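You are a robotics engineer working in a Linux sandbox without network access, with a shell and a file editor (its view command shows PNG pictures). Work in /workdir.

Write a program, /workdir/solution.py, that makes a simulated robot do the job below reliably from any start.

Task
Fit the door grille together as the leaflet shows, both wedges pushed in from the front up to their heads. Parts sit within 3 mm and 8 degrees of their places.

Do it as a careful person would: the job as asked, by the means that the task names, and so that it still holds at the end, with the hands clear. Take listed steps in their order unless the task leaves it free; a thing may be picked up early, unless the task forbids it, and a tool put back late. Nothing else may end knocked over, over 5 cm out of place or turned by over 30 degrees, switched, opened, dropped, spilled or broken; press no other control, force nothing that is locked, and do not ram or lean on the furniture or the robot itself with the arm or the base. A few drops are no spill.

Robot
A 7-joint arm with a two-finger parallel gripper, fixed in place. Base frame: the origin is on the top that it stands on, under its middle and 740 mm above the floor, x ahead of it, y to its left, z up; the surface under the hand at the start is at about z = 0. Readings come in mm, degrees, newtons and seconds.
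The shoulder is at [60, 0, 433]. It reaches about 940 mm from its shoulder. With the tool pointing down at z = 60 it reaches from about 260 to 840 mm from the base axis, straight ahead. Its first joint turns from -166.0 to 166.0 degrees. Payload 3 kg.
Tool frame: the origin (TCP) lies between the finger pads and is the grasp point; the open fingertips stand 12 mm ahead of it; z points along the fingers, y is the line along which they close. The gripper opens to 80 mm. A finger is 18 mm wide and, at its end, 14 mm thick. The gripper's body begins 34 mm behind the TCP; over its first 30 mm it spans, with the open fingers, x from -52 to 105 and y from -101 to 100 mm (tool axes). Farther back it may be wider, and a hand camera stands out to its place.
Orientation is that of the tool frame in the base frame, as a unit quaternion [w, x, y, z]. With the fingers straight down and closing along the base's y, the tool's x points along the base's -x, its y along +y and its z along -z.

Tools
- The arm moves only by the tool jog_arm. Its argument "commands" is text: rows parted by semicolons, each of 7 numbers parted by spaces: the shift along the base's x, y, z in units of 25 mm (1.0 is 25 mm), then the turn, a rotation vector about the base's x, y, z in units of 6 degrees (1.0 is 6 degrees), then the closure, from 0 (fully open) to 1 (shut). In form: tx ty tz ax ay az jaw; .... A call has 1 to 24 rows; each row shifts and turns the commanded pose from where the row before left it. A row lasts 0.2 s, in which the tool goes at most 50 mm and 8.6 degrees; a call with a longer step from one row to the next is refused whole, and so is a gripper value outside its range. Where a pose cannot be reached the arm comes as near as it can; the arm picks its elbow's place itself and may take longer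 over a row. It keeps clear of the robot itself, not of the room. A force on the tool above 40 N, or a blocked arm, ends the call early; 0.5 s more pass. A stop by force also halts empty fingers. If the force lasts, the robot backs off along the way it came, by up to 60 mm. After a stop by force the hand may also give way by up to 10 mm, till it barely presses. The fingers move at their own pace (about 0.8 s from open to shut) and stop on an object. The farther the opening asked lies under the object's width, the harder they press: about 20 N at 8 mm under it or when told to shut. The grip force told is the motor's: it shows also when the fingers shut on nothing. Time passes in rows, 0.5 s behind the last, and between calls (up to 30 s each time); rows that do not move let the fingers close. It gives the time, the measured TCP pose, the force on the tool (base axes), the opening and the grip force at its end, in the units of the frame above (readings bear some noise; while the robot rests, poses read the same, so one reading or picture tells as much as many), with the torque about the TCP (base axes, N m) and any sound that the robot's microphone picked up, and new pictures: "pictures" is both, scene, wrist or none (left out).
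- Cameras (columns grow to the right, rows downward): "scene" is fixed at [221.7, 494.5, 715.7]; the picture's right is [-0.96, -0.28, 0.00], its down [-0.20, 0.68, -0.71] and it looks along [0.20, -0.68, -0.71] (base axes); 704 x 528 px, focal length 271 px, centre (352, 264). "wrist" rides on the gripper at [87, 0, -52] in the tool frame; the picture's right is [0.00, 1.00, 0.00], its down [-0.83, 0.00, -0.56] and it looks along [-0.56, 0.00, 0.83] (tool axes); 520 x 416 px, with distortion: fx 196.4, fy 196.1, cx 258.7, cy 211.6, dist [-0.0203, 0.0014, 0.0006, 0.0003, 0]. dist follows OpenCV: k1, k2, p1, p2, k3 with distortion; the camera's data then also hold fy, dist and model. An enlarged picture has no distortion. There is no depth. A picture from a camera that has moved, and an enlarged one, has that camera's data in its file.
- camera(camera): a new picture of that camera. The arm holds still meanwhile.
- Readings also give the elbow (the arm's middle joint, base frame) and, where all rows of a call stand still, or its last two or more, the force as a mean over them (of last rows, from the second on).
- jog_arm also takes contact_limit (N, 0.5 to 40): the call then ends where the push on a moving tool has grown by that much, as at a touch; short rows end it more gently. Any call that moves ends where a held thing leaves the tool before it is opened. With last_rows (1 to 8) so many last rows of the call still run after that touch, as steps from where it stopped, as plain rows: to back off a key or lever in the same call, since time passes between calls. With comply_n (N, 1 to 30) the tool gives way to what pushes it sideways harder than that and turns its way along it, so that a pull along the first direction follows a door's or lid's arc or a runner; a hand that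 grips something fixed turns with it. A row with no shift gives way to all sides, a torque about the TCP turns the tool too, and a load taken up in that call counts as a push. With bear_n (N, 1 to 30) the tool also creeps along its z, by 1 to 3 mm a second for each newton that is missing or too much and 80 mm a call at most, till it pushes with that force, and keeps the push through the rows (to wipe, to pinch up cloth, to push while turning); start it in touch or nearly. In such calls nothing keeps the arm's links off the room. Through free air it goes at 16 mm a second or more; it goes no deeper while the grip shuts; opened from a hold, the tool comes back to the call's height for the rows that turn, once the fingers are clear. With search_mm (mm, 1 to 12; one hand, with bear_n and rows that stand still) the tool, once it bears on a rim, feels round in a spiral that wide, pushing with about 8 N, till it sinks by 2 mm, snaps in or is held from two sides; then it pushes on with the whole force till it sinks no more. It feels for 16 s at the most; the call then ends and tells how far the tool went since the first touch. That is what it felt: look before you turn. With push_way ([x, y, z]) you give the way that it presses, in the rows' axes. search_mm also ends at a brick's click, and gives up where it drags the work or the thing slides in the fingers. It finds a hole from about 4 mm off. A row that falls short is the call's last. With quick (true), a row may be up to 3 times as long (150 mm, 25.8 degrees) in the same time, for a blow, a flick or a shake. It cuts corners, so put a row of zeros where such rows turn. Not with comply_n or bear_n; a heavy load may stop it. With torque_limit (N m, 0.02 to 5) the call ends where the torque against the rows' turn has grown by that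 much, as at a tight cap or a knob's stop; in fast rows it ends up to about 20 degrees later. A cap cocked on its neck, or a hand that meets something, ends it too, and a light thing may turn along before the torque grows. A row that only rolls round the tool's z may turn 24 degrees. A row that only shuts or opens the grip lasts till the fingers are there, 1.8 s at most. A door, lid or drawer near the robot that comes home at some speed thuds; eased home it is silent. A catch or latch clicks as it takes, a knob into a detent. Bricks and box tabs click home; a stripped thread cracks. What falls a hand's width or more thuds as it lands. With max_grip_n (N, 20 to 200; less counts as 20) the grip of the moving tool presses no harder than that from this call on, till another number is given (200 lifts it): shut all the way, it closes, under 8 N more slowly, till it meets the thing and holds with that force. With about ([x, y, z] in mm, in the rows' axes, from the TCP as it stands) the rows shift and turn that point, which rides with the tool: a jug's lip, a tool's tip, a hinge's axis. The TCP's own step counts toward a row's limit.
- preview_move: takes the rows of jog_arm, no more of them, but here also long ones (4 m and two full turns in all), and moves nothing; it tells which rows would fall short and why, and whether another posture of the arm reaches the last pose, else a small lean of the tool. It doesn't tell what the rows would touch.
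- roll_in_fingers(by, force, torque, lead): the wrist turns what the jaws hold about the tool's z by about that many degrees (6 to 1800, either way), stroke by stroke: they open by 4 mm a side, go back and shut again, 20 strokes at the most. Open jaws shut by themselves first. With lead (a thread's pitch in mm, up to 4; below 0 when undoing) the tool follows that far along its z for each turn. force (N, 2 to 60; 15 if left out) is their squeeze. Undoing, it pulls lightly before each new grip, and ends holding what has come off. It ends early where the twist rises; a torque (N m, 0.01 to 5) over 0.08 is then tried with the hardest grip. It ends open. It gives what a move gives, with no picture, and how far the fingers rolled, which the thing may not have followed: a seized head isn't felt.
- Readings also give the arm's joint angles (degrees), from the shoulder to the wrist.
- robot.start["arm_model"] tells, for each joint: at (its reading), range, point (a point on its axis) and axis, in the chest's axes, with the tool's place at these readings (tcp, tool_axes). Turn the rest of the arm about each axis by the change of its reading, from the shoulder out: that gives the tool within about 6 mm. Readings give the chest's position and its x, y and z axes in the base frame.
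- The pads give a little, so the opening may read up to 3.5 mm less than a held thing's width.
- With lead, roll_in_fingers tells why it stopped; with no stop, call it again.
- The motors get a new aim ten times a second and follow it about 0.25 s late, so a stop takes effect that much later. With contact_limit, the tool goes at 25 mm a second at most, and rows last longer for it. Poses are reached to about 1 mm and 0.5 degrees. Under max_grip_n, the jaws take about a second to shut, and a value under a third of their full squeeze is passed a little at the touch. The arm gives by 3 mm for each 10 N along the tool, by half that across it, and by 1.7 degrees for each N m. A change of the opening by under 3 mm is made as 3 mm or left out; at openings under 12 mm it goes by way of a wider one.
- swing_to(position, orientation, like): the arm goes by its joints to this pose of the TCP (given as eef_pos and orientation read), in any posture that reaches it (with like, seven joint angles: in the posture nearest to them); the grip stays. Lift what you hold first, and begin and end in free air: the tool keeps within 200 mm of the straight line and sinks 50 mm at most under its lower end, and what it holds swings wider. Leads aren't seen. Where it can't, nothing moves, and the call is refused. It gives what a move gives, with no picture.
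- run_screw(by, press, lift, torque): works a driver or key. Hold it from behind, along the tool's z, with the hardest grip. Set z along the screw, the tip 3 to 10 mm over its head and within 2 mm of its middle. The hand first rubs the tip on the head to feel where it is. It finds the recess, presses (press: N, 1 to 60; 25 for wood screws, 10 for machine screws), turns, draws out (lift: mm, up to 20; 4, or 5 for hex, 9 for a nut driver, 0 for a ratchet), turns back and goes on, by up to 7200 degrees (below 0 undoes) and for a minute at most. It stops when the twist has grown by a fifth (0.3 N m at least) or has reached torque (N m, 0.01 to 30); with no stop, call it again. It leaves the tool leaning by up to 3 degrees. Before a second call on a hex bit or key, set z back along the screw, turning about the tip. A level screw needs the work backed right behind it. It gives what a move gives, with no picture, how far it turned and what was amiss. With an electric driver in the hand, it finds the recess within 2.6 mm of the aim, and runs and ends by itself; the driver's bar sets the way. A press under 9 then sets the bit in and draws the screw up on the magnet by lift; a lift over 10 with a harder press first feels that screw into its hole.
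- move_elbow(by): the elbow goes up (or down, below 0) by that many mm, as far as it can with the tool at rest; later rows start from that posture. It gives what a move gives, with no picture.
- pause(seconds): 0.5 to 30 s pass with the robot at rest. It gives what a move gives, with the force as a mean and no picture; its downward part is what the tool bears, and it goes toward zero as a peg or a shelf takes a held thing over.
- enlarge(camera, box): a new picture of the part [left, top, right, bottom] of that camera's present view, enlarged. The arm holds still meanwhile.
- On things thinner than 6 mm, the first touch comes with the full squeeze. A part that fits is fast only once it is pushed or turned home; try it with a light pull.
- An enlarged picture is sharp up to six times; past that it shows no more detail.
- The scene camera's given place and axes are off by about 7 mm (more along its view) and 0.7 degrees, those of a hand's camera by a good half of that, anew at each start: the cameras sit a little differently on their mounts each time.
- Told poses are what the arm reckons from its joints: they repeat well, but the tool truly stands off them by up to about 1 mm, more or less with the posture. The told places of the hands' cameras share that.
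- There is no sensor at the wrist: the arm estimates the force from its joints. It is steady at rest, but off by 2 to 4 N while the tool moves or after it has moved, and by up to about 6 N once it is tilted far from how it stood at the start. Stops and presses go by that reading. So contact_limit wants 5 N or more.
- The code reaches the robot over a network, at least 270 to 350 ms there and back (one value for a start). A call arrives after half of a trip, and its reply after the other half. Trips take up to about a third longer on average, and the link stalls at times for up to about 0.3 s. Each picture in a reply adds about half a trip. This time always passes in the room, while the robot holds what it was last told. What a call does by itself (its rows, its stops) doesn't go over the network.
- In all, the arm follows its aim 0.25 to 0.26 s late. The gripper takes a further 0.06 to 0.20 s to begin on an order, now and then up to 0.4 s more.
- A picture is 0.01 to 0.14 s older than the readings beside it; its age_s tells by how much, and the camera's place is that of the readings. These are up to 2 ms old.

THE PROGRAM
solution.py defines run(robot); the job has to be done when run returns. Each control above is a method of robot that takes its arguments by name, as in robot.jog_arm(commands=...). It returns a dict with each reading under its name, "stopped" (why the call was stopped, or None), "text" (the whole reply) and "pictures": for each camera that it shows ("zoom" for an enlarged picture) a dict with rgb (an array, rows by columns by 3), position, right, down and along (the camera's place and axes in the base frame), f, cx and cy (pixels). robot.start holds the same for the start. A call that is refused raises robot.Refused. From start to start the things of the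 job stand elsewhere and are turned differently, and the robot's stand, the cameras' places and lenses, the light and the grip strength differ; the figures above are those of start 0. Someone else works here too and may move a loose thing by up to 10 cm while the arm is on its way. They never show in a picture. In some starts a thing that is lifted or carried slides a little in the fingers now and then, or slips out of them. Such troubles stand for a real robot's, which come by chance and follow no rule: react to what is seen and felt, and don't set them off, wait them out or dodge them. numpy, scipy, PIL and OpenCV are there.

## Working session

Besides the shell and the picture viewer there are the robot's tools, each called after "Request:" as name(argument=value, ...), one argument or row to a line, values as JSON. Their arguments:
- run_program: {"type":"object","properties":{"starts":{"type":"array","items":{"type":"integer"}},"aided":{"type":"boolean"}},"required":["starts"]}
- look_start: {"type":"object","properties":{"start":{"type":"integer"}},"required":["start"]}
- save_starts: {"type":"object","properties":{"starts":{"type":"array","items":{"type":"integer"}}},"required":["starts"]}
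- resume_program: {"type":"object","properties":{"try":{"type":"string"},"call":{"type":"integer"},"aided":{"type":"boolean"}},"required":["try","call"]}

Start 0 reads:
time_s: 0.0
eef_pos: [397.9, -101.3, 394.9]
orientation: [0.001, 0.002, 1.0, 0.0]
ft_force: [0.0, 0.0, 0.0]
moment: [0.0, 0.0, 0.0]
grip_width: 80.0
grip_force: 0.1
joint angles: [-14.3, -32.9, -2.4, 156.1, -1.5, 56.6, -15.3]
elbow: [-40.1, 22.0, 742.9]
chest position: [-0.0, -0.1, 433.2]
chest axes: [[1.0, 0.0, 0.0], [0.0, 1.0, 0.0], [0.0, 0.0, 1.0]]
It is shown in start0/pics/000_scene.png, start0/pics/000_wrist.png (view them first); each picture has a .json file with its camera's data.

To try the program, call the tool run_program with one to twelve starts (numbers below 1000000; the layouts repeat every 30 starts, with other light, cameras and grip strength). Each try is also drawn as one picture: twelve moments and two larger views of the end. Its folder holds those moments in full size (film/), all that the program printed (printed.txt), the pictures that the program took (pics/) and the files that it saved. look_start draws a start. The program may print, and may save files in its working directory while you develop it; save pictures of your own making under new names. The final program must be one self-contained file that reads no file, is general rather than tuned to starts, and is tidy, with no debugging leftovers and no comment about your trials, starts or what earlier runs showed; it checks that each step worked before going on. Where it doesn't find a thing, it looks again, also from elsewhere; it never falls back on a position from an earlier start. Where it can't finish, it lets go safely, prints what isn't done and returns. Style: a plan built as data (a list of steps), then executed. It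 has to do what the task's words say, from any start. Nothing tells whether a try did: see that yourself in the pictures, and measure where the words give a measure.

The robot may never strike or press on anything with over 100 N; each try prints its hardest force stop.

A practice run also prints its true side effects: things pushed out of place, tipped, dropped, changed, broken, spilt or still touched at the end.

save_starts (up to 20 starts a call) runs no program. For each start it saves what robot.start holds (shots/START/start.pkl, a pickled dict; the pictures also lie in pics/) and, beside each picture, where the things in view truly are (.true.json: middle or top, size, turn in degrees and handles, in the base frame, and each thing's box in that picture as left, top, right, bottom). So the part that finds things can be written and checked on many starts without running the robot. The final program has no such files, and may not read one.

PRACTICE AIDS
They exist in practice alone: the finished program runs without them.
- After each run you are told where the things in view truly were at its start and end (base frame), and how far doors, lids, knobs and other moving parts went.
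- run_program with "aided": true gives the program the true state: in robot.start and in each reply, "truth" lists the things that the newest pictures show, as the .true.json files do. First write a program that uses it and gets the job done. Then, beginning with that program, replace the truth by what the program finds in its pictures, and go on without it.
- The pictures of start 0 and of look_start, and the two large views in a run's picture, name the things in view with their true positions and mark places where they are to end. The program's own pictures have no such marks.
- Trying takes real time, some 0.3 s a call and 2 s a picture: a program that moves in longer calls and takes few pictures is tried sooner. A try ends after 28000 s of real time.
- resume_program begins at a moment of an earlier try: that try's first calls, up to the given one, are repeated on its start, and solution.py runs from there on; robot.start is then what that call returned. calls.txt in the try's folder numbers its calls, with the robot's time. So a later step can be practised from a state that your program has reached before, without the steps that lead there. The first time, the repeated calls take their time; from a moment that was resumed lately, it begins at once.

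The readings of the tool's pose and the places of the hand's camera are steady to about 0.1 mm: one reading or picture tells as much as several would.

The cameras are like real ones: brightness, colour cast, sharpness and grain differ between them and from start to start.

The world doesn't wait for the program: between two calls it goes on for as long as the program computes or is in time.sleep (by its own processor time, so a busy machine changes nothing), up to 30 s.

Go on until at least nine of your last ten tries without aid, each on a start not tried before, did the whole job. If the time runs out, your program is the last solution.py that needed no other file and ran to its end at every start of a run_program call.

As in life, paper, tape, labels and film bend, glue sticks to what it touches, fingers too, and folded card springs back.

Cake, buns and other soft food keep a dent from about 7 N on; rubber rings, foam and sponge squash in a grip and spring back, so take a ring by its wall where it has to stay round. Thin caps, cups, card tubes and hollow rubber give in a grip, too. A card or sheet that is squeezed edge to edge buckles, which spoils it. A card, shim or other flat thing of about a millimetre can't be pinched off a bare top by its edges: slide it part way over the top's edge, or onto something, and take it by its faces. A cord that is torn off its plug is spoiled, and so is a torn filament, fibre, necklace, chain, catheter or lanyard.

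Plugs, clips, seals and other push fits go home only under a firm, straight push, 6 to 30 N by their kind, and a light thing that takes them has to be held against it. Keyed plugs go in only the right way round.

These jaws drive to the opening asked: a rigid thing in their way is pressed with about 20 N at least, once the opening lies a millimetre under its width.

```bash
cd /workdir; ls -laR . | head -50; cat start0/pics/*.json
```

```text
.:
total 16
drwxr-xr-x  4 agent agent 4096 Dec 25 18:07 .
drwxr-xr-x 22 root  root  4096 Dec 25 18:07 ..
drwxr-xr-x  2 agent agent 4096 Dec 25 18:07 pics
drwxr-xr-x  3 agent agent 4096 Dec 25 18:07 start0

./pics:
total 8
drwxr-xr-x 2 agent agent 4096 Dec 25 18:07 .
drwxr-xr-x 4 agent agent 4096 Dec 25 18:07 ..

./start0:
total 12
drwxr-xr-x 3 agent agent 4096 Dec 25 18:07 .
drwxr-xr-x 4 agent agent 4096 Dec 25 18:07 ..
drwxr-xr-x 2 agent agent 4096 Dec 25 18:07 pics

./start0/pics:
total 724
drwxr-xr-x 2 agent agent   4096 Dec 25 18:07 .
drwxr-xr-x 3 agent agent   4096 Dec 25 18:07 ..
-rw-r--r-- 1 agent agent    192 Jan  1  1970 000_scene.json
-rw-r--r-- 1 agent agent 458384 Jan  1  1970 000_scene.png
-rw-r--r-- 1 agent agent    270 Jan  1  1970 000_wrist.json
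-rw-r--r-- 1 agent agent 266066 Jan  1  1970 000_wrist.png
{"position": [221.7, 494.5, 715.7], "right": [-0.9593, -0.2825, 0.0], "down": [-0.1995, 0.6776, -0.7079], "along": [0.2, -0.679, -0.7063], "f": 270.7, "cx": 352.0, "cy": 264.0, "age_s": 0.033}{"position": [311.7, -101.4, 446.8], "right": [0.0016, 1.0, 0.0016], "down": [0.8257, -0.0023, 0.5641], "along": [0.5641, 0.0004, -0.8257], "f": 196.4, "cx": 258.7, "cy": 211.6, "fy": 196.1, "dist": [-0.0203, 0.0014, 0.0006, 0.0003, 0], "model": "radial", "age_s": 0.04}
```

View /workdir/start0/pics/000_scene.png

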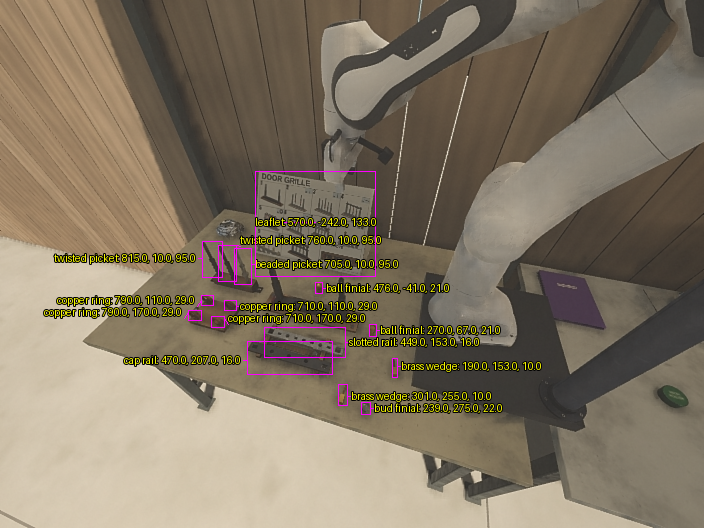

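View /workdir/start0/pics/000_wrist.png

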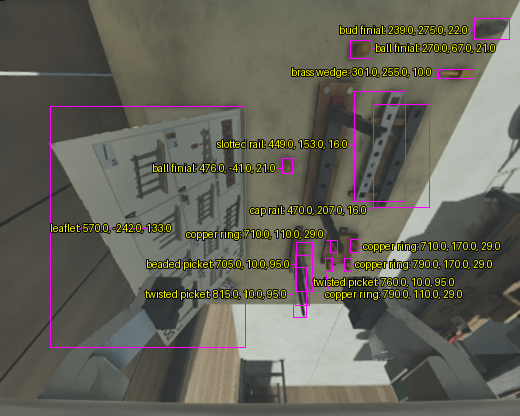

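Request:
save_starts(
  starts=[0,1,2,3,4,5,6,7,8,9,10,11,12,13,14,15,16,17,18,19],
)

```text
shots/0: start.pkl, pics/000_scene.true.json, pics/000_wrist.true.json
shots/1: start.pkl, pics/000_scene.true.json, pics/000_wrist.true.json
shots/2: start.pkl, pics/000_scene.true.json, pics/000_wrist.true.json
shots/3: start.pkl, pics/000_scene.true.json, pics/000_wrist.true.json
shots/4: start.pkl, pics/000_scene.true.json, pics/000_wrist.true.json
shots/5: start.pkl, pics/000_scene.true.json, pics/000_wrist.true.json
shots/6: start.pkl, pics/000_scene.true.json, pics/000_wrist.true.json
shots/7: start.pkl, pics/000_scene.true.json, pics/000_wrist.true.json
shots/8: start.pkl, pics/000_scene.true.json, pics/000_wrist.true.json
shots/9: start.pkl, pics/000_scene.true.json, pics/000_wrist.true.json
shots/10: start.pkl, pics/000_scene.true.json, pics/000_wrist.true.json
shots/11: start.pkl, pics/000_scene.true.json, pics/000_wrist.true.json
shots/12: start.pkl, pics/000_scene.true.json, pics/000_wrist.true.json
shots/13: start.pkl, pics/000_scene.true.json, pics/000_wrist.true.json
shots/14: start.pkl, pics/000_scene.true.json, pics/000_wrist.true.json
shots/15: start.pkl, pics/000_scene.true.json, pics/000_wrist.true.json
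shots/16: start.pkl, pics/000_scene.true.json, pics/000_wrist.true.json
shots/17: start.pkl, pics/000_scene.true.json, pics/000_wrist.true.json
shots/18: start.pkl, pics/000_scene.true.json, pics/000_wrist.true.json
shots/19: start.pkl, pics/000_scene.true.json, pics/000_wrist.true.json
```

```bash
cd /workdir; cat > solution.py <<'EOF'
def run(robot):
    print({k:(v if k!='pictures' else None) for k,v in robot.start.items()})
    robot.enlarge(camera='scene', box=[245,160,390,285])
    robot.enlarge(camera='scene', box=[180,220,380,390])
    robot.enlarge(camera='wrist', box=[40,90,260,350])
    robot.enlarge(camera='wrist', box=[280,60,450,230])
EOF
nproc; free -g; python3 -c "import cv2, scipy, numpy; print(cv2.__version__, scipy.__version__, numpy.__version__)"; pip list 2>/dev/null
```

```text
2
               total        used        free      shared  buff/cache   available
Mem:               3           0           3           0           0           3
Swap:              0           0           0
4.12.0 1.16.1 2.3.5
```

Request:
run_program(
  starts=[0],
  aided=true,
)

```text
start 0: the program ran to its end; ended at 2 s after 4 calls; force stops 0; side effects: none; picture: runs/002_start0/film.png
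truly, at the start (base frame, mm): twisted picket middle [815.0, 10.0, 95.0], turned 180.0 degrees; ball finial middle [476.0, -41.0, 21.0], turned 157.0 degrees; beaded picket middle [705.0, 10.0, 95.0], turned -180.0 degrees; bud finial middle [239.0, 275.0, 22.0], turned -32.0 degrees; twisted picket middle [760.0, 10.0, 95.0], turned 180.0 degrees; ball finial middle [270.0, 67.0, 21.0], turned 71.0 degrees; copper ring middle [790.0, 170.0, 29.0], turned 180.0 degrees; copper ring middle [790.0, 110.0, 29.0], turned 180.0 degrees; copper ring middle [710.0, 170.0, 29.0], turned 180.0 degrees; copper ring middle [710.0, 110.0, 29.0], turned 180.0 degrees; slotted rail middle [449.0, 153.0, 16.0], turned 179.0 degrees; cap rail middle [470.0, 207.0, 16.0], turned 180.0 degrees; brass wedge middle [301.0, 255.0, 10.0], turned 179.0 degrees; brass wedge middle [190.0, 153.0, 10.0], turned -168.0 degrees; leaflet middle [570.0, -242.0, 133.0], turned 179.0 degrees
truly, at the end (base frame, mm): twisted picket middle [815.0, 10.0, 95.0], turned 180.0 degrees; ball finial middle [476.0, -41.0, 21.0], turned 157.0 degrees; beaded picket middle [705.0, 10.0, 95.0], turned -180.0 degrees; bud finial middle [239.0, 275.0, 22.0], turned -32.0 degrees; twisted picket middle [760.0, 10.0, 95.0], turned 180.0 degrees; ball finial middle [270.0, 67.0, 21.0], turned 71.0 degrees; copper ring middle [790.0, 170.0, 29.0], turned 180.0 degrees; copper ring middle [790.0, 110.0, 29.0], turned 180.0 degrees; copper ring middle [710.0, 170.0, 29.0], turned 180.0 degrees; copper ring middle [710.0, 110.0, 29.0], turned 180.0 degrees; slotted rail middle [449.0, 153.0, 16.0], turned 179.0 degrees; cap rail middle [470.0, 207.0, 16.0], turned 180.0 degrees; brass wedge middle [301.0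, 255.0, 10.0], turned 179.0 degrees; brass wedge middle [190.0, 153.0, 10.0], turned -168.0 degrees; leaflet middle [570.0, -242.0, 133.0], turned 179.0 degrees
 'centre': [705.0, 10.0, 95.0], 'size': [21.0, 21.0, 174.0], 'yaw': -180.0, 'tilt': 0, 'foot_top_z': [8.0, 182.0]}, {'name': 'bud finial', 'centre': [239.0, 275.0, 22.0], 'size': [19.0, 19.0, 44.0], 'yaw': -32.0, 'tilt': 0, 'foot_top_z': [0.0, 44.0]}, {'name': 'twisted picket', 'centre': [760.0, 10.0, 95.0], 'size': [15.0, 15.0, 174.0], 'yaw': 180.0, 'tilt': 0, 'foot_top_z': [8.0, 182.0]}, {'name': 'ball finial', 'centre': [270.0, 67.0, 21.0], 'size': [22.0, 22.0, 43.0], 'yaw': 71.0, 'tilt': 0, 'foot_top_z': [0.0, 43.0]}, {'name': 'copper ring', 'centre': [790.0, 170.0, 29.0], 'size': [37.0, 10.0, 45.0], 'yaw': 180.0, 'tilt': 0, 'foot_top_z': [7.0, 52.0]}, {'name': 'copper ring', 'centre': [790.0, 110.0, 29.0], 'size': [37.0, 10.0, 45.0], 'yaw': 180.0, 'tilt': 0, 'foot_top_z': [7.0, 52.0]}, {'name': 'copper ring', 'centre': [710.0, 170.0, 29.0], 'size': [37.0, 10.0, 45.0], 'yaw': 180.0, 'tilt': 0, 'foot_top_z': [7.0, 52.0]}, {'name': 'copper ring', 'centre': [710.0, 110.0, 29.0], 'size': [37.0, 10.0, 45.0], 'yaw': 180.0, 'tilt': 0, 'foot_top_z': [7.0, 52.0]}, {'name': 'slotted rail', 'centre': [449.0, 153.0, 16.0], 'size': [236.0, 24.0, 8.0], 'yaw': 179.0, 'tilt': 0, 'foot_top_z': [12.0, 20.0]}, {'name': 'cap rail', 'centre': [470.0, 207.0, 16.0], 'size': [236.0, 28.0, 8.0], 'yaw': 180.0, 'tilt': 0, 'foot_top_z': [12.0, 20.0]}, {'name': 'brass wedge', 'centre': [301.0, 255.0, 10.0], 'size': [12.0, 50.0, 19.0], 'yaw': 179.0, 'tilt': 0, 'foot_top_z': [0.0, 19.0]}, {'name': 'brass wedge', 'centre': [190.0, 153.0, 10.0], 'size': [12.0, 50.0, 19.0], 'yaw': -168.0, 'tilt': 0, 'foot_top_z': [0.0, 19.0]}, {'name': 'leaflet',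 'centre': [570.0, -242.0, 133.0], 'size': [420.0, 193.0, 265.0], 'yaw': 179.0, 'tilt': 0, 'foot_top_z': [0.0, 265.0]}], 'pictures': None, 'arm_model': {'at': [-14.31, -32.88, -2.37, 156.09, -1.49, 56.65, -15.34], 'range': [[-164.0, 164.0], [-99.0, 99.0], [-164.0, 164.0], [6.0, 174.0], [-164.0, 164.0], [-33.0, 179.0], [-209.0, 119.0]], 'point': [[60.0, 0.0, 0.0], [60.0, 0.0, 0.0], [-106.2, 42.4, 265.4], [-40.0, 22.0, 310.2], [312.6, -77.8, 168.7], [312.6, -77.8, 168.7], [397.6, -101.3, 61.9]], 'axis': [[0.0, 0.0, 1.0], [0.2472, 0.969, 0.0], [-0.526, 0.1342, 0.8398], [0.2807, 0.9595, 0.0225], [0.8062, -0.223, -0.548], [0.2671, 0.9637, 0.0008], [0.0023, 0.0002, -1.0]], 'slides': [False, False, False, False, False, False, False], 'tcp': [397.9, -101.3, -38.1], 'tool_axes': [[-1.0, 0.0026, -0.0023], [0.0026, 1.0, 0.0002], [0.0023, 0.0002, -1.0]]}}
```

```bash
cd /workdir; ls -R runs/002_start0; cat runs/002_start0/calls.txt; cat runs/002_start0/printed.txt | head -c 2500; echo; cat shots/0/pics/000_scene.true.json; cat runs/002_start0/pics/*zoom*.json
```

```text
runs/002_start0:
calls.txt
film
film.png
pics
printed.txt
solution.py

runs/002_start0/film:
00_0s.png
01_0s.png
02_0s.png
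03_0s.png
04_0s.png
05_0s.png
06_2s.png
07_2s.png
08_2s.png
09_2s.png
10_2s.png
11_2s.png

runs/002_start0/pics:
000_scene.json
000_scene.png
000_wrist.json
000_wrist.png
001_zoom.json
001_zoom.png
002_zoom.json
002_zoom.png
003_zoom.json
003_zoom.png
004_zoom.json
004_zoom.png
1 0.2 s enlarge
2 0.8 s enlarge
3 1.4 s enlarge
4 2.0 s enlarge
{'stopped': None, 'text': 'time_s: 0.0\neef_pos: [397.9, -101.3, 394.9]\norientation: [0.001, 0.002, 1.0, 0.0]\nft_force: [0.0, 0.0, 0.0]\nmoment: [0.0, 0.0, 0.0]\ngrip_width: 80.0\ngrip_force: 0.1\njoint angles: [-14.3, -32.9, -2.4, 156.1, -1.5, 56.6, -15.3]\nelbow: [-40.1, 22.0, 742.9]\nchest position: [-0.0, -0.1, 433.2]\nchest axes: [[1.0, 0.0, 0.0], [0.0, 1.0, 0.0], [0.0, 0.0, 1.0]]', 'time_s': 0.0, 'eef_pos': [397.9, -101.3, 394.9], 'orientation': [0.001, 0.002, 1.0, 0.0], 'ft_force': [0.0, 0.0, 0.0], 'moment': [0.0, 0.0, 0.0], 'grip_width': 80.0, 'grip_force': 0.1, 'joint angles': [-14.3, -32.9, -2.4, 156.1, -1.5, 56.6, -15.3], 'elbow': [-40.1, 22.0, 742.9], 'chest position': [-0.0, -0.1, 433.2], 'chest axes': [[1.0, 0.0, 0.0], [0.0, 1.0, 0.0], [0.0, 0.0, 1.0]], 'truth': [{'name': 'twisted picket', 'centre': [815.0, 10.0, 95.0], 'size': [15.0, 15.0, 174.0], 'yaw': 180.0, 'tilt': 0, 'foot_top_z': [8.0, 182.0]}, {'name': 'ball finial', 'centre': [476.0, -41.0, 21.0], 'size': [22.0, 22.0, 43.0], 'yaw': 157.0, 'tilt': 0, 'foot_top_z': [0.0, 43.0]}, {'name': 'beaded picket', 'centre': [705.0, 10.0, 95.0], 'size': [21.0, 21.0, 174.0], 'yaw': -180.0, 'tilt': 0, 'foot_top_z': [8.0, 182.0]}, {'name': 'bud finial', 'centre': [239.0, 275.0, 22.0], 'size': [19.0, 19.0, 44.0], 'yaw': -32.0, 'tilt': 0, 'foot_top_z': [0.0, 44.0]}, {'name': 'twisted picket', 'centre': [760.0, 10.0, 95.0], 'size': [15.0, 15.0, 174.0], 'yaw': 180.0, 'tilt': 0, 'foot_top_z':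 [8.0, 182.0]}, {'name': 'ball finial', 'centre': [270.0, 67.0, 21.0], 'size': [22.0, 22.0, 43.0], 'yaw': 71.0, 'tilt': 0, 'foot_top_z': [0.0, 43.0]}, {'name': 'copper ring', 'centre': [790.0, 170.0, 29.0], 'size': [37.0, 10.0, 45.0], 'yaw': 180.0, 'tilt': 0, 'foot_top_z': [7.0, 52.0]}, {'name': 'copper ring', 'centre': [790.0, 110.0, 29.0], 'size': [37.0, 10.0, 45.0], 'yaw': 180.0, 'tilt': 0, 'foot_top_z': [7.0, 52.0]}, {'name': 'copper ring', 'centre': [710.0, 170.0, 29.0], 'size': [37.0, 10.0, 45.0], 'yaw': 180.0, 'tilt': 0, 'foot_top_z': [7.0, 52.0]}, {'name': 'copper ring', 'centre': [710.0, 110.0, 29.0], 'size': [37.0, 10.0, 45.0], 'yaw': 180.0, 'tilt': 0, 'foot_top_z': [7.0, 52.0]}, {'name': 'slotted rail', 'centre': [449.0, 153.0, 16.0], 'size': [236.0, 24.0, 8.0], 'yaw': 179.0, 'tilt': 0, 'foot_top_z': [12.0, 20.0]}, {'name': 'cap rail', 'centre': [470.0, 207.0, 16.0], 'size': [236.0, 28.0, 8.0], 'yaw': 180.0, 'tilt': 0, 'foot_top_z': [12.0, 20.0]}, {'name': 'brass wedge', 'centre': [301.0, 255.0, 10.0], '
{"time_s": 0.0, "things": [{"name": "twisted picket", "centre": [815.0, 10.0, 95.0], "size": [15.0, 15.0, 174.0], "yaw": 180.0, "tilt": 0, "foot_top_z": [8.0, 182.0], "box": [202, 241, 222, 277]}, {"name": "ball finial", "centre": [476.0, -41.0, 21.0], "size": [22.0, 22.0, 43.0], "yaw": 157.0, "tilt": 0, "foot_top_z": [0.0, 43.0], "box": [315, 282, 322, 293]}, {"name": "beaded picket", "centre": [705.0, 10.0, 95.0], "size": [21.0, 21.0, 174.0], "yaw": -180.0, "tilt": 0, "foot_top_z": [8.0, 182.0], "box": [234, 248, 251, 284]}, {"name": "bud finial", "centre": [239.0, 275.0, 22.0], "size": [19.0, 19.0, 44.0], "yaw": -32.0, "tilt": 0, "foot_top_z": [0.0, 44.0], "box": [361, 402, 370, 414]}, {"name": "twisted picket", "centre": [760.0, 10.0, 95.0], "size": [15.0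, 15.0, 174.0], "yaw": 180.0, "tilt": 0, "foot_top_z": [8.0, 182.0], "box": [218, 245, 236, 281]}, {"name": "ball finial", "centre": [270.0, 67.0, 21.0], "size": [22.0, 22.0, 43.0], "yaw": 71.0, "tilt": 0, "foot_top_z": [0.0, 43.0], "box": [369, 324, 376, 336]}, {"name": "copper ring", "centre": [790.0, 170.0, 29.0], "size": [37.0, 10.0, 45.0], "yaw": 180.0, "tilt": 0, "foot_top_z": [7.0, 52.0], "box": [188, 310, 201, 320]}, {"name": "copper ring", "centre": [790.0, 110.0, 29.0], "size": [37.0, 10.0, 45.0], "yaw": 180.0, "tilt": 0, "foot_top_z": [7.0, 52.0], "box": [201, 295, 213, 305]}, {"name": "copper ring", "centre": [710.0, 170.0, 29.0], "size": [37.0, 10.0, 45.0], "yaw": 180.0, "tilt": 0, "foot_top_z": [7.0, 52.0], "box": [211, 316, 224, 327]}, {"name": "copper ring", "centre": [710.0, 110.0, 29.0], "size": [37.0, 10.0, 45.0], "yaw": 180.0, "tilt": 0, "foot_top_z": [7.0, 52.0], "box": [224, 300, 236, 310]}, {"name": "slotted rail", "centre": [449.0, 153.0, 16.0], "size": [236.0, 24.0, 8.0], "yaw": 179.0, "tilt": 0, "foot_top_z": [12.0, 20.0], "box": [264, 327, 345, 357]}, {"name": "cap rail", "centre": [470.0, 207.0, 16.0], "size": [236.0, 28.0, 8.0], "yaw": 180.0, "tilt": 0, "foot_top_z": [12.0, 20.0], "box": [247, 341, 332, 374]}, {"name": "brass wedge", "centre": [301.0, 255.0, 10.0], "size": [12.0, 50.0, 19.0], "yaw": 179.0, "tilt": 0, "foot_top_z": [0.0, 19.0], "box": [338, 384, 347, 405]}, {"name": "brass wedge", "centre": [190.0, 153.0, 10.0], "size": [12.0, 50.0, 19.0], "yaw": -168.0, "tilt": 0, "foot_top_z": [0.0, 19.0], "box": [392, 358, 397, 377]}, {"name": "leaflet", "centre": [570.0, -242.0, 133.0], "size": [420.0, 193.0, 265.0], "yaw": 179.0, "tilt": 0, "foot_top_z": [0.0, 265.0], "box": [255, 171, 375, 276]}]}{"position": [221.7, 494.5, 715.7], "right":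 [-0.9593, -0.2825, 0.0], "down": [-0.1995, 0.6776, -0.7079], "along": [0.2, -0.679, -0.7063], "f": 1143.6, "cx": 497.7, "cy": 439.3, "age_s": 0.024}{"position": [221.7, 494.5, 715.7], "right": [-0.9593, -0.2825, 0.0], "down": [-0.1995, 0.6776, -0.7079], "along": [0.2, -0.679, -0.7063], "f": 840.9, "cx": 575.6, "cy": 136.7, "age_s": 0.04}{"position": [311.7, -101.4, 446.8], "right": [0.0016, 1.0, 0.0016], "down": [0.8257, -0.0022, 0.5641], "along": [0.5641, 0.0004, -0.8257], "f": 304.5, "cx": 432.8, "cy": 195.4, "age_s": 0.046}{"position": [311.7, -101.4, 446.8], "right": [0.0016, 1.0, 0.0016], "down": [0.8258, -0.0022, 0.5641], "along": [0.5641, 0.0004, -0.8258], "f": 467.4, "cx": 0.1, "cy": 372.9, "age_s": 0.042}
```

View /workdir/runs/002_start0/pics/001_zoom.png

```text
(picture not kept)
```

View /workdir/runs/002_start0/pics/002_zoom.png

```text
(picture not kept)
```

View /workdir/runs/002_start0/film.png

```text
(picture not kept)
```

```bash
cd /workdir; cat > tr.py <<'EOF'
import json,pickle,sys
for s in range(int(sys.argv[1]),int(sys.argv[2])):
    d=pickle.load(open(f'shots/{s}/start.pkl','rb'))
    t=json.load(open(f'shots/{s}/pics/000_scene.true.json'))['things']
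    p=d['pictures']['scene']
    print('==',s,d['eef_pos'],d['orientation'],d['chest position'],'cam',p['position'],p['along'],p['f'],p['rgb'].shape)
    print('   ', '; '.join(f"{x['name']} {[int(v) for v in x['centre']]} {int(x['yaw'])}" for x in sorted(t,key=lambda x:x['name'])))
EOF
python3 tr.py 0 20
```

```text
== 0 [397.9, -101.3, 394.9] [0.001, 0.002, 1.0, 0.0] [-0.0, -0.1, 433.2] cam [221.7 494.5 715.7] [ 0.2    -0.679  -0.7063] 270.7 (528, 704, 3)
    ball finial [476, -41, 21] 157; ball finial [270, 67, 21] 71; beaded picket [705, 10, 95] -180; brass wedge [301, 255, 10] 179; brass wedge [190, 153, 10] -168; bud finial [239, 275, 22] -32; cap rail [470, 207, 16] 180; copper ring [790, 170, 29] 180; copper ring [790, 110, 29] 180; copper ring [710, 170, 29] 180; copper ring [710, 110, 29] 180; leaflet [570, -242, 133] 179; slotted rail [449, 153, 16] 179; twisted picket [815, 10, 95] 180; twisted picket [760, 10, 95] 180
== 1 [414.4, -252.4, 367.9] [0.0, 0.0, 1.0, -0.001] [0.0, -0.2, 433.0] cam [223.5 494.9 716.2] [ 0.435  -0.6284 -0.6449] 307.2 (528, 704, 3)
    ball finial [235, -68, 21] 138; ball finial [366, -68, 21] -97; beaded picket [705, 10, 95] -180; brass wedge [281, 209, 10] 151; brass wedge [276, 60, 10] 164; bud finial [524, -90, 22] 32; cap rail [470, 207, 16] 180; copper ring [790, 170, 29] 180; copper ring [790, 110, 29] 180; copper ring [710, 170, 29] 180; copper ring [710, 110, 29] 180; leaflet [444, -260, 133] 178; slotted rail [447, 146, 16] 175; twisted picket [815, 10, 95] 180; twisted picket [760, 10, 95] 180
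== 2 [276.3, -374.4, 333.9] [0.0, 0.0, 1.0, 0.0] [0.1, 0.2, 433.2] cam [ 53.2 493.4 718.3] [ 0.3889 -0.8132 -0.4329] 324.1 (528, 704, 3)
    ball finial [535, -258, 21] -45; ball finial [367, -284, 21] 134; beaded picket [705, -190, 95] -180; brass wedge [417, 69, 10] -42; brass wedge [208, -76, 10] 164; bud finial [286, -76, 22] -146; cap rail [470, 7, 16] 180; copper ring [790, -30, 29] 180; copper ring [790, -90, 29] 180; copper ring [710, -30, 29] 180; copper ring [710, -90, 29] 180; dust mask [-5, -440, 32] 171; leaflet [539, -423, 133] -179; slotted rail [483, -88, 11] 178; twisted picket [815, -190, 95] 180; twisted picket [760, -190, 95] 180
== 3 [-24.3, -404.9, 332.2] [-0.001, 0.0, 1.0, -0.001] [-0.0, 0.1, 433.0] cam [ 217.2 -648.2  714. ] [-0.3478  0.2186 -0.9117] 317.2 (528, 704, 3)
    ball finial [96, -269, 21] 143; ball finial [-22, -296, 21] -168; beaded picket [10, -705, 95] 90; brass wedge [222, -220, 10] 99; brass wedge [236, -271, 10] 59; bud finial [-10, -392, 22] 40; cap rail [207, -470, 16] 90; copper ring [170, -790, 29] 90; copper ring [110, -790, 29] 90; copper ring [170, -710, 29] 90; copper ring [110, -710, 29] 90; leaflet [-242, -528, 133] 97; slotted rail [128, -447, 16] 88; twisted picket [10, -815, 95] 90; twisted picket [10, -760, 95] 90
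== 4 [423.0, -49.9, 423.8] [0.0, 0.0, 1.0, 0.0] [0.1, -0.1, 433.1] cam [224.1 494.5 716.9] [ 0.5004 -0.6754 -0.5417] 283.6 (528, 704, 3)
    ball finial [405, -102, 21] 116; ball finial [361, 63, 21] -52; beaded picket [705, -190, 95] -180; brass wedge [278, -62, 10] -156; brass wedge [193, 53, 10] 162; bud finial [199, -262, 22] -11; cap rail [470, 7, 16] 180; copper ring [790, -30, 29] 180; copper ring [790, -90, 29] 180; copper ring [710, -30, 29] 180; copper ring [710, -90, 29] 180; slotted rail [450, -48, 16] -179; twisted picket [815, -190, 95] 180; twisted picket [760, -190, 95] 180
== 5 [387.0, -282.6, 387.2] [-0.001, 0.0, 1.0, 0.0] [0.1, -0.1, 432.8] cam [  53.9 -647.4  714.7] [ 0.4761  0.3213 -0.8186] 272.1 (528, 704, 3)
    ball finial [150, -516, 21] -57; ball finial [192, -117, 21] -92; beaded picket [364, -633, 95] 135; brass wedge [161, -191, 10] 109; brass wedge [172, -77, 10] 144; bud finial [52, -292, 22] 74; cap rail [337, -327, 16] 135; copper ring [537, -580, 29] 135; copper ring [495, -622, 29] 135; copper ring [481, -523, 29] 135; copper ring [438, -566, 29] 135; slotted rail [303, -387, 16] 139; twisted picket [442, -711, 95] 135; twisted picket [403, -672, 95] 135
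== 6 [484.5, 233.9, 415.1] [0.0, 0.0, 1.0, 0.0] [0.1, -0.1, 432.9] cam [ 56.  646.5 557.1] [ 0.7342 -0.4297 -0.5257] 329.7 (528, 704, 3)
    ball finial [466, -28, 21] 75; ball finial [265, 70, 21] -158; beaded picket [705, 10, 95] -180; brass wedge [217, 105, 10] 173; brass wedge [223, 227, 10] 156; bud finial [333, 283, 22] 76; cap rail [470, 207, 16] 180; copper ring [790, 170, 29] 180; copper ring [790, 110, 29] 180; copper ring [710, 170, 29] 180; copper ring [710, 110, 29] 180; slotted rail [484, 116, 11] -180; twisted picket [815, 10, 95] 180; twisted picket [760, 10, 95] 180
== 7 [480.6, -31.0, 403.8] [0.0, 0.0, 1.0, 0.0] [0.1, 0.1, 433.0] cam [222.9 643.7 717.1] [ 0.3573 -0.7675 -0.5322] 268.5 (528, 704, 3)
    ball finial [469, -10, 21] -39; ball finial [176, 7, 21] 178; beaded picket [705, 10, 95] -180; brass wedge [309, 203, 10] 148; brass wedge [199, 196, 10] -174; bud finial [274, 19, 22] -63; cap rail [470, 207, 16] 180; copper ring [790, 170, 29] 180; copper ring [790, 110, 29] 180; copper ring [710, 170, 29] 180; copper ring [710, 110, 29] 180; leaflet [585, -186, 133] 175; slotted rail [414, 117, 11] -179; twisted picket [815, 10, 95] 180; twisted picket [760, 10, 95] 180
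== 8 [349.1, 368.9, 436.0] [-0.001, -0.001, 1.0, -0.001] [-0.0, 0.1, 432.9] cam [ 56.6 648.1 557.5] [ 0.8069 -0.2362 -0.5413] 267.3 (528, 704, 3)
    ball finial [248, 360, 21] 134; ball finial [161, 267, 21] 139; beaded picket [633, 364, 95] -135; brass wedge [236, 106, 10] -140; brass wedge [271, 152, 10] -119; bud finial [438, 286, 22] 90; cap rail [327, 337, 16] -135; copper ring [580, 537, 29] -135; copper ring [622, 495, 29] -135; copper ring [523, 481, 29] -135; copper ring [566, 438, 29] -135; slotted rail [372, 294, 16] -135; twisted picket [711, 442, 95] -135; twisted picket [672, 403, 95] -135
== 9 [81.3, -451.7, 348.7] [0.0, -0.001, 1.0, 0.0] [-0.0, 0.1, 432.8] cam [399.1 492.8 558.1] [-0.1143 -0.8777 -0.4654] 350.9 (528, 704, 3)
    ball finial [423, -154, 21] -145; ball finial [50, -277, 21] -30; beaded picket [435, -562, 95] 135; brass wedge [355, -127, 10] -12; brass wedge [207, -169, 10] 112; bud finial [277, -67, 22] -84; cap rail [408, -257, 16] 135; copper ring [608, -509, 29] 135; copper ring [566, -551, 29] 135; copper ring [552, -452, 29] 135; copper ring [509, -495, 29] 135; leaflet [21, -487, 133] 130; slotted rail [353, -338, 10] 134; twisted picket [513, -640, 95] 135; twisted picket [474, -601, 95] 135
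== 10 [432.8, -114.2, 363.0] [-0.001, -0.002, 1.0, 0.0] [-0.0, -0.1, 432.9] cam [401.6 493.8 556.3] [ 0.1872 -0.7584 -0.6244] 325.3 (528, 704, 3)
    ball finial [386, -92, 21] -19; ball finial [255, -2, 21] -86; beaded picket [705, 10, 95] -180; brass wedge [305, 158, 10] 159; brass wedge [298, 249, 10] -147; bud finial [427, -33, 22] 20; cap rail [470, 207, 16] 180; copper ring [790, 170, 29] 180; copper ring [790, 110, 29] 180; copper ring [710, 170, 29] 180; copper ring [710, 110, 29] 180; leaflet [543, -246, 133] 177; slotted rail [488, 152, 16] -180; twisted picket [815, 10, 95] 180; twisted picket [760, 10, 95] 180
== 11 [-28.5, -462.4, 350.6] [0.0, -0.001, 1.0, 0.0] [-0.1, 0.0, 432.9] cam [ 218.9 -647.6  713.7] [-0.1335  0.2928 -0.9468] 295.4 (528, 704, 3)
    ball finial [200, -212, 21] 120; ball finial [23, -395, 21] -98; beaded picket [364, -633, 95] 135; brass wedge [166, -177, 10] 122; brass wedge [21, -189, 10] 152; bud finial [21, -332, 22] 124; cap rail [337, -327, 16] 135; copper ring [538, -580, 29] 135; copper ring [495, -622, 29] 135; copper ring [481, -523, 29] 135; copper ring [439, -566, 29] 135; leaflet [2, -621, 133] 141; slotted rail [276, -368, 16] 145; twisted picket [442, -710, 95] 135; twisted picket [403, -672, 95] 135
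== 12 [513.7, -116.1, 385.1] [-0.001, 0.0, 1.0, 0.0] [0.1, 0.1, 433.0] cam [219.1 644.1 715.9] [-0.1043 -0.7276 -0.678 ] 317.6 (528, 704, 3)
    ball finial [276, -82, 21] -29; ball finial [253, 111, 21] 162; beaded picket [655, -40, 95] 180; brass wedge [209, 178, 10] 177; brass wedge [252, 173, 10] -141; bud finial [390, -53, 22] -164; cap rail [420, 157, 16] 180; copper ring [740, 120, 29] 180; copper ring [740, 60, 29] 180; copper ring [660, 120, 29] 180; copper ring [660, 60, 29] 180; leaflet [305, -265, 133] -167; slotted rail [419, 79, 16] -179; twisted picket [765, -40, 95] 180; twisted picket [710, -40, 95] 180
== 13 [409.0, 149.7, 432.8] [0.0, 0.0, 1.0, 0.0] [0.1, 0.2, 432.9] cam [ 54.9 644.3 558.2] [ 0.5948 -0.699  -0.397 ] 294.8 (528, 704, 3)
    ball finial [260, -120, 21] -140; ball finial [270, 2, 21] 145; beaded picket [705, 10, 95] -180; brass wedge [294, 152, 10] 167; brass wedge [203, 234, 10] -175; bud finial [295, 240, 22] -165; cap rail [470, 207, 16] 180; copper ring [790, 170, 29] 180; copper ring [790, 110, 29] 180; copper ring [710, 170, 29] 180; copper ring [710, 110, 29] 180; slotted rail [497, 139, 16] -167; twisted picket [815, 10, 95] 180; twisted picket [760, 10, 95] 180
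== 14 [42.1, 409.1, 377.9] [0.0, -0.001, 1.0, 0.0] [0.1, -0.2, 433.0] cam [220.2 497.4 713.7] [ 0.0222 -0.3214 -0.9467] 337.4 (528, 704, 3)
    ball finial [372, 219, 21] -3; ball finial [210, 102, 21] 85; beaded picket [562, 435, 95] -135; brass wedge [119, 278, 10] -171; brass wedge [167, 146, 10] -98; bud finial [334, 135, 22] -62; cap rail [257, 408, 16] -135; copper ring [509, 608, 29] -135; copper ring [552, 566, 29] -135; copper ring [453, 551, 29] -135; copper ring [495, 509, 29] -135; slotted rail [294, 341, 16] -131; twisted picket [640, 513, 95] -135; twisted picket [601, 474, 95] -135
== 15 [356.6, 417.2, 410.8] [0.0, 0.0, 1.0, 0.0] [0.0, 0.0, 433.0] cam [ 54.3 641.8 557.3] [ 0.4278 -0.807  -0.407 ] 326.0 (528, 704, 3)
    ball finial [232, -86, 21] -44; ball finial [379, -61, 21] -36; beaded picket [705, 10, 95] -180; brass wedge [237, 252, 10] 143; brass wedge [218, 159, 10] 162; bud finial [489, -74, 22] -44; cap rail [470, 207, 16] 180; copper ring [790, 170, 29] 180; copper ring [790, 110, 29] 180; copper ring [710, 170, 29] 180; copper ring [710, 110, 29] 180; slotted rail [399, 126, 15] -176; twisted picket [815, 10, 95] 180; twisted picket [760, 10, 95] 180
== 16 [353.5, -334.6, 420.5] [0.0, 0.0, 1.0, 0.0] [-0.0, 0.2, 432.9] cam [  54.9 -645.6  556.6] [ 0.5992  0.5421 -0.5891] 284.3 (528, 704, 3)
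    ball finial [315, -212, 21] -65; ball finial [212, -129, 21] 31; beaded picket [364, -633, 95] 135; brass wedge [39, -223, 10] 107; brass wedge [148, -216, 10] 105; bud finial [103, -420, 22] 10; cap rail [334, -330, 16] 137; copper ring [538, -580, 29] 135; copper ring [495, -622, 29] 135; copper ring [481, -523, 29] 135; copper ring [439, -566, 29] 135; slotted rail [234, -353, 10] 141; twisted picket [442, -710, 95] 135; twisted picket [403, -672, 95] 135
== 17 [389.0, -379.8, 400.1] [0.0, -0.001, 1.0, -0.001] [0.1, -0.1, 433.1] cam [ 400.3 -646.7  713.9] [ 0.0321  0.4034 -0.9145] 352.2 (528, 704, 3)
    ball finial [99, -257, 21] -141; ball finial [106, -486, 21] -148; beaded picket [364, -633, 95] 135; brass wedge [61, -218, 10] 165; brass wedge [231, -190, 10] 132; bud finial [283, -196, 22] 75; cap rail [337, -327, 16] 135; copper ring [538, -580, 29] 135; copper ring [495, -622, 29] 135; copper ring [481, -523, 29] 135; copper ring [439, -566, 29] 135; slotted rail [269, -361, 16] 130; twisted picket [442, -710, 95] 135; twisted picket [403, -672, 95] 135
== 18 [54.1, -420.0, 379.9] [0.0, 0.0, 1.0, 0.0] [-0.0, 0.0, 433.0] cam [ 396.8 -648.4  714. ] [-0.3884  0.1999 -0.8995] 275.7 (528, 704, 3)
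    ball finial [119, -453, 21] -141; ball finial [113, -211, 21] -107; beaded picket [364, -633, 95] 135; brass wedge [242, -204, 10] 103; brass wedge [34, -158, 10] 104; bud finial [10, -301, 22] 110; cap rail [334, -332, 16] 133; copper ring [538, -580, 29] 135; copper ring [495, -622, 29] 135; copper ring [481, -523, 29] 135; copper ring [439, -566, 29] 135; leaflet [8, -592, 133] 149; slotted rail [292, -372, 16] 135; twisted picket [442, -710, 95] 135; twisted picket [403, -672, 95] 135
== 19 [120.9, -489.0, 376.6] [0.0, -0.001, 1.0, 0.0] [0.0, 0.1, 433.0] cam [ 396.9 -649.7  713.8] [-0.3791  0.0415 -0.9244] 266.3 (528, 704, 3)
    ball finial [219, -568, 21] 33; ball finial [-45, -200, 21] 55; beaded picket [364, -633, 95] 135; brass wedge [219, -221, 10] 131; brass wedge [175, -80, 10] 112; bud finial [185, -329, 22] -97; cap rail [337, -327, 16] 135; copper ring [538, -580, 29] 135; copper ring [495, -622, 29] 135; copper ring [481, -523, 29] 135; copper ring [439, -566, 29] 135; leaflet [-32, -602, 133] 134; slotted rail [292, -372, 16] 135; twisted picket [442, -710, 95] 135; twisted picket [403, -672, 95] 135
```

```bash
cd /workdir; cat > mont.py <<'EOF'
import pickle,numpy as np,cv2,sys
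ims=[]
a,b=int(sys.argv[1]),int(sys.argv[2])
for s in range(a,b):
    d=pickle.load(open(f'shots/{s}/start.pkl','rb'))
    im=d['pictures']['scene']['rgb'][:,:,::-1].copy()
    cv2.putText(im,str(s),(10,30),0,1,(0,255,255),2)
    ims.append(im)
rows=[np.hstack(ims[i:i+3]) for i in range(0,len(ims),3)]
cv2.imwrite(sys.argv[3],np.vstack(rows))
EOF
python3 mont.py 1 10 pics/m1.png; python3 mont.py 10 19 pics/m2.png
```

```text
(no output)
```

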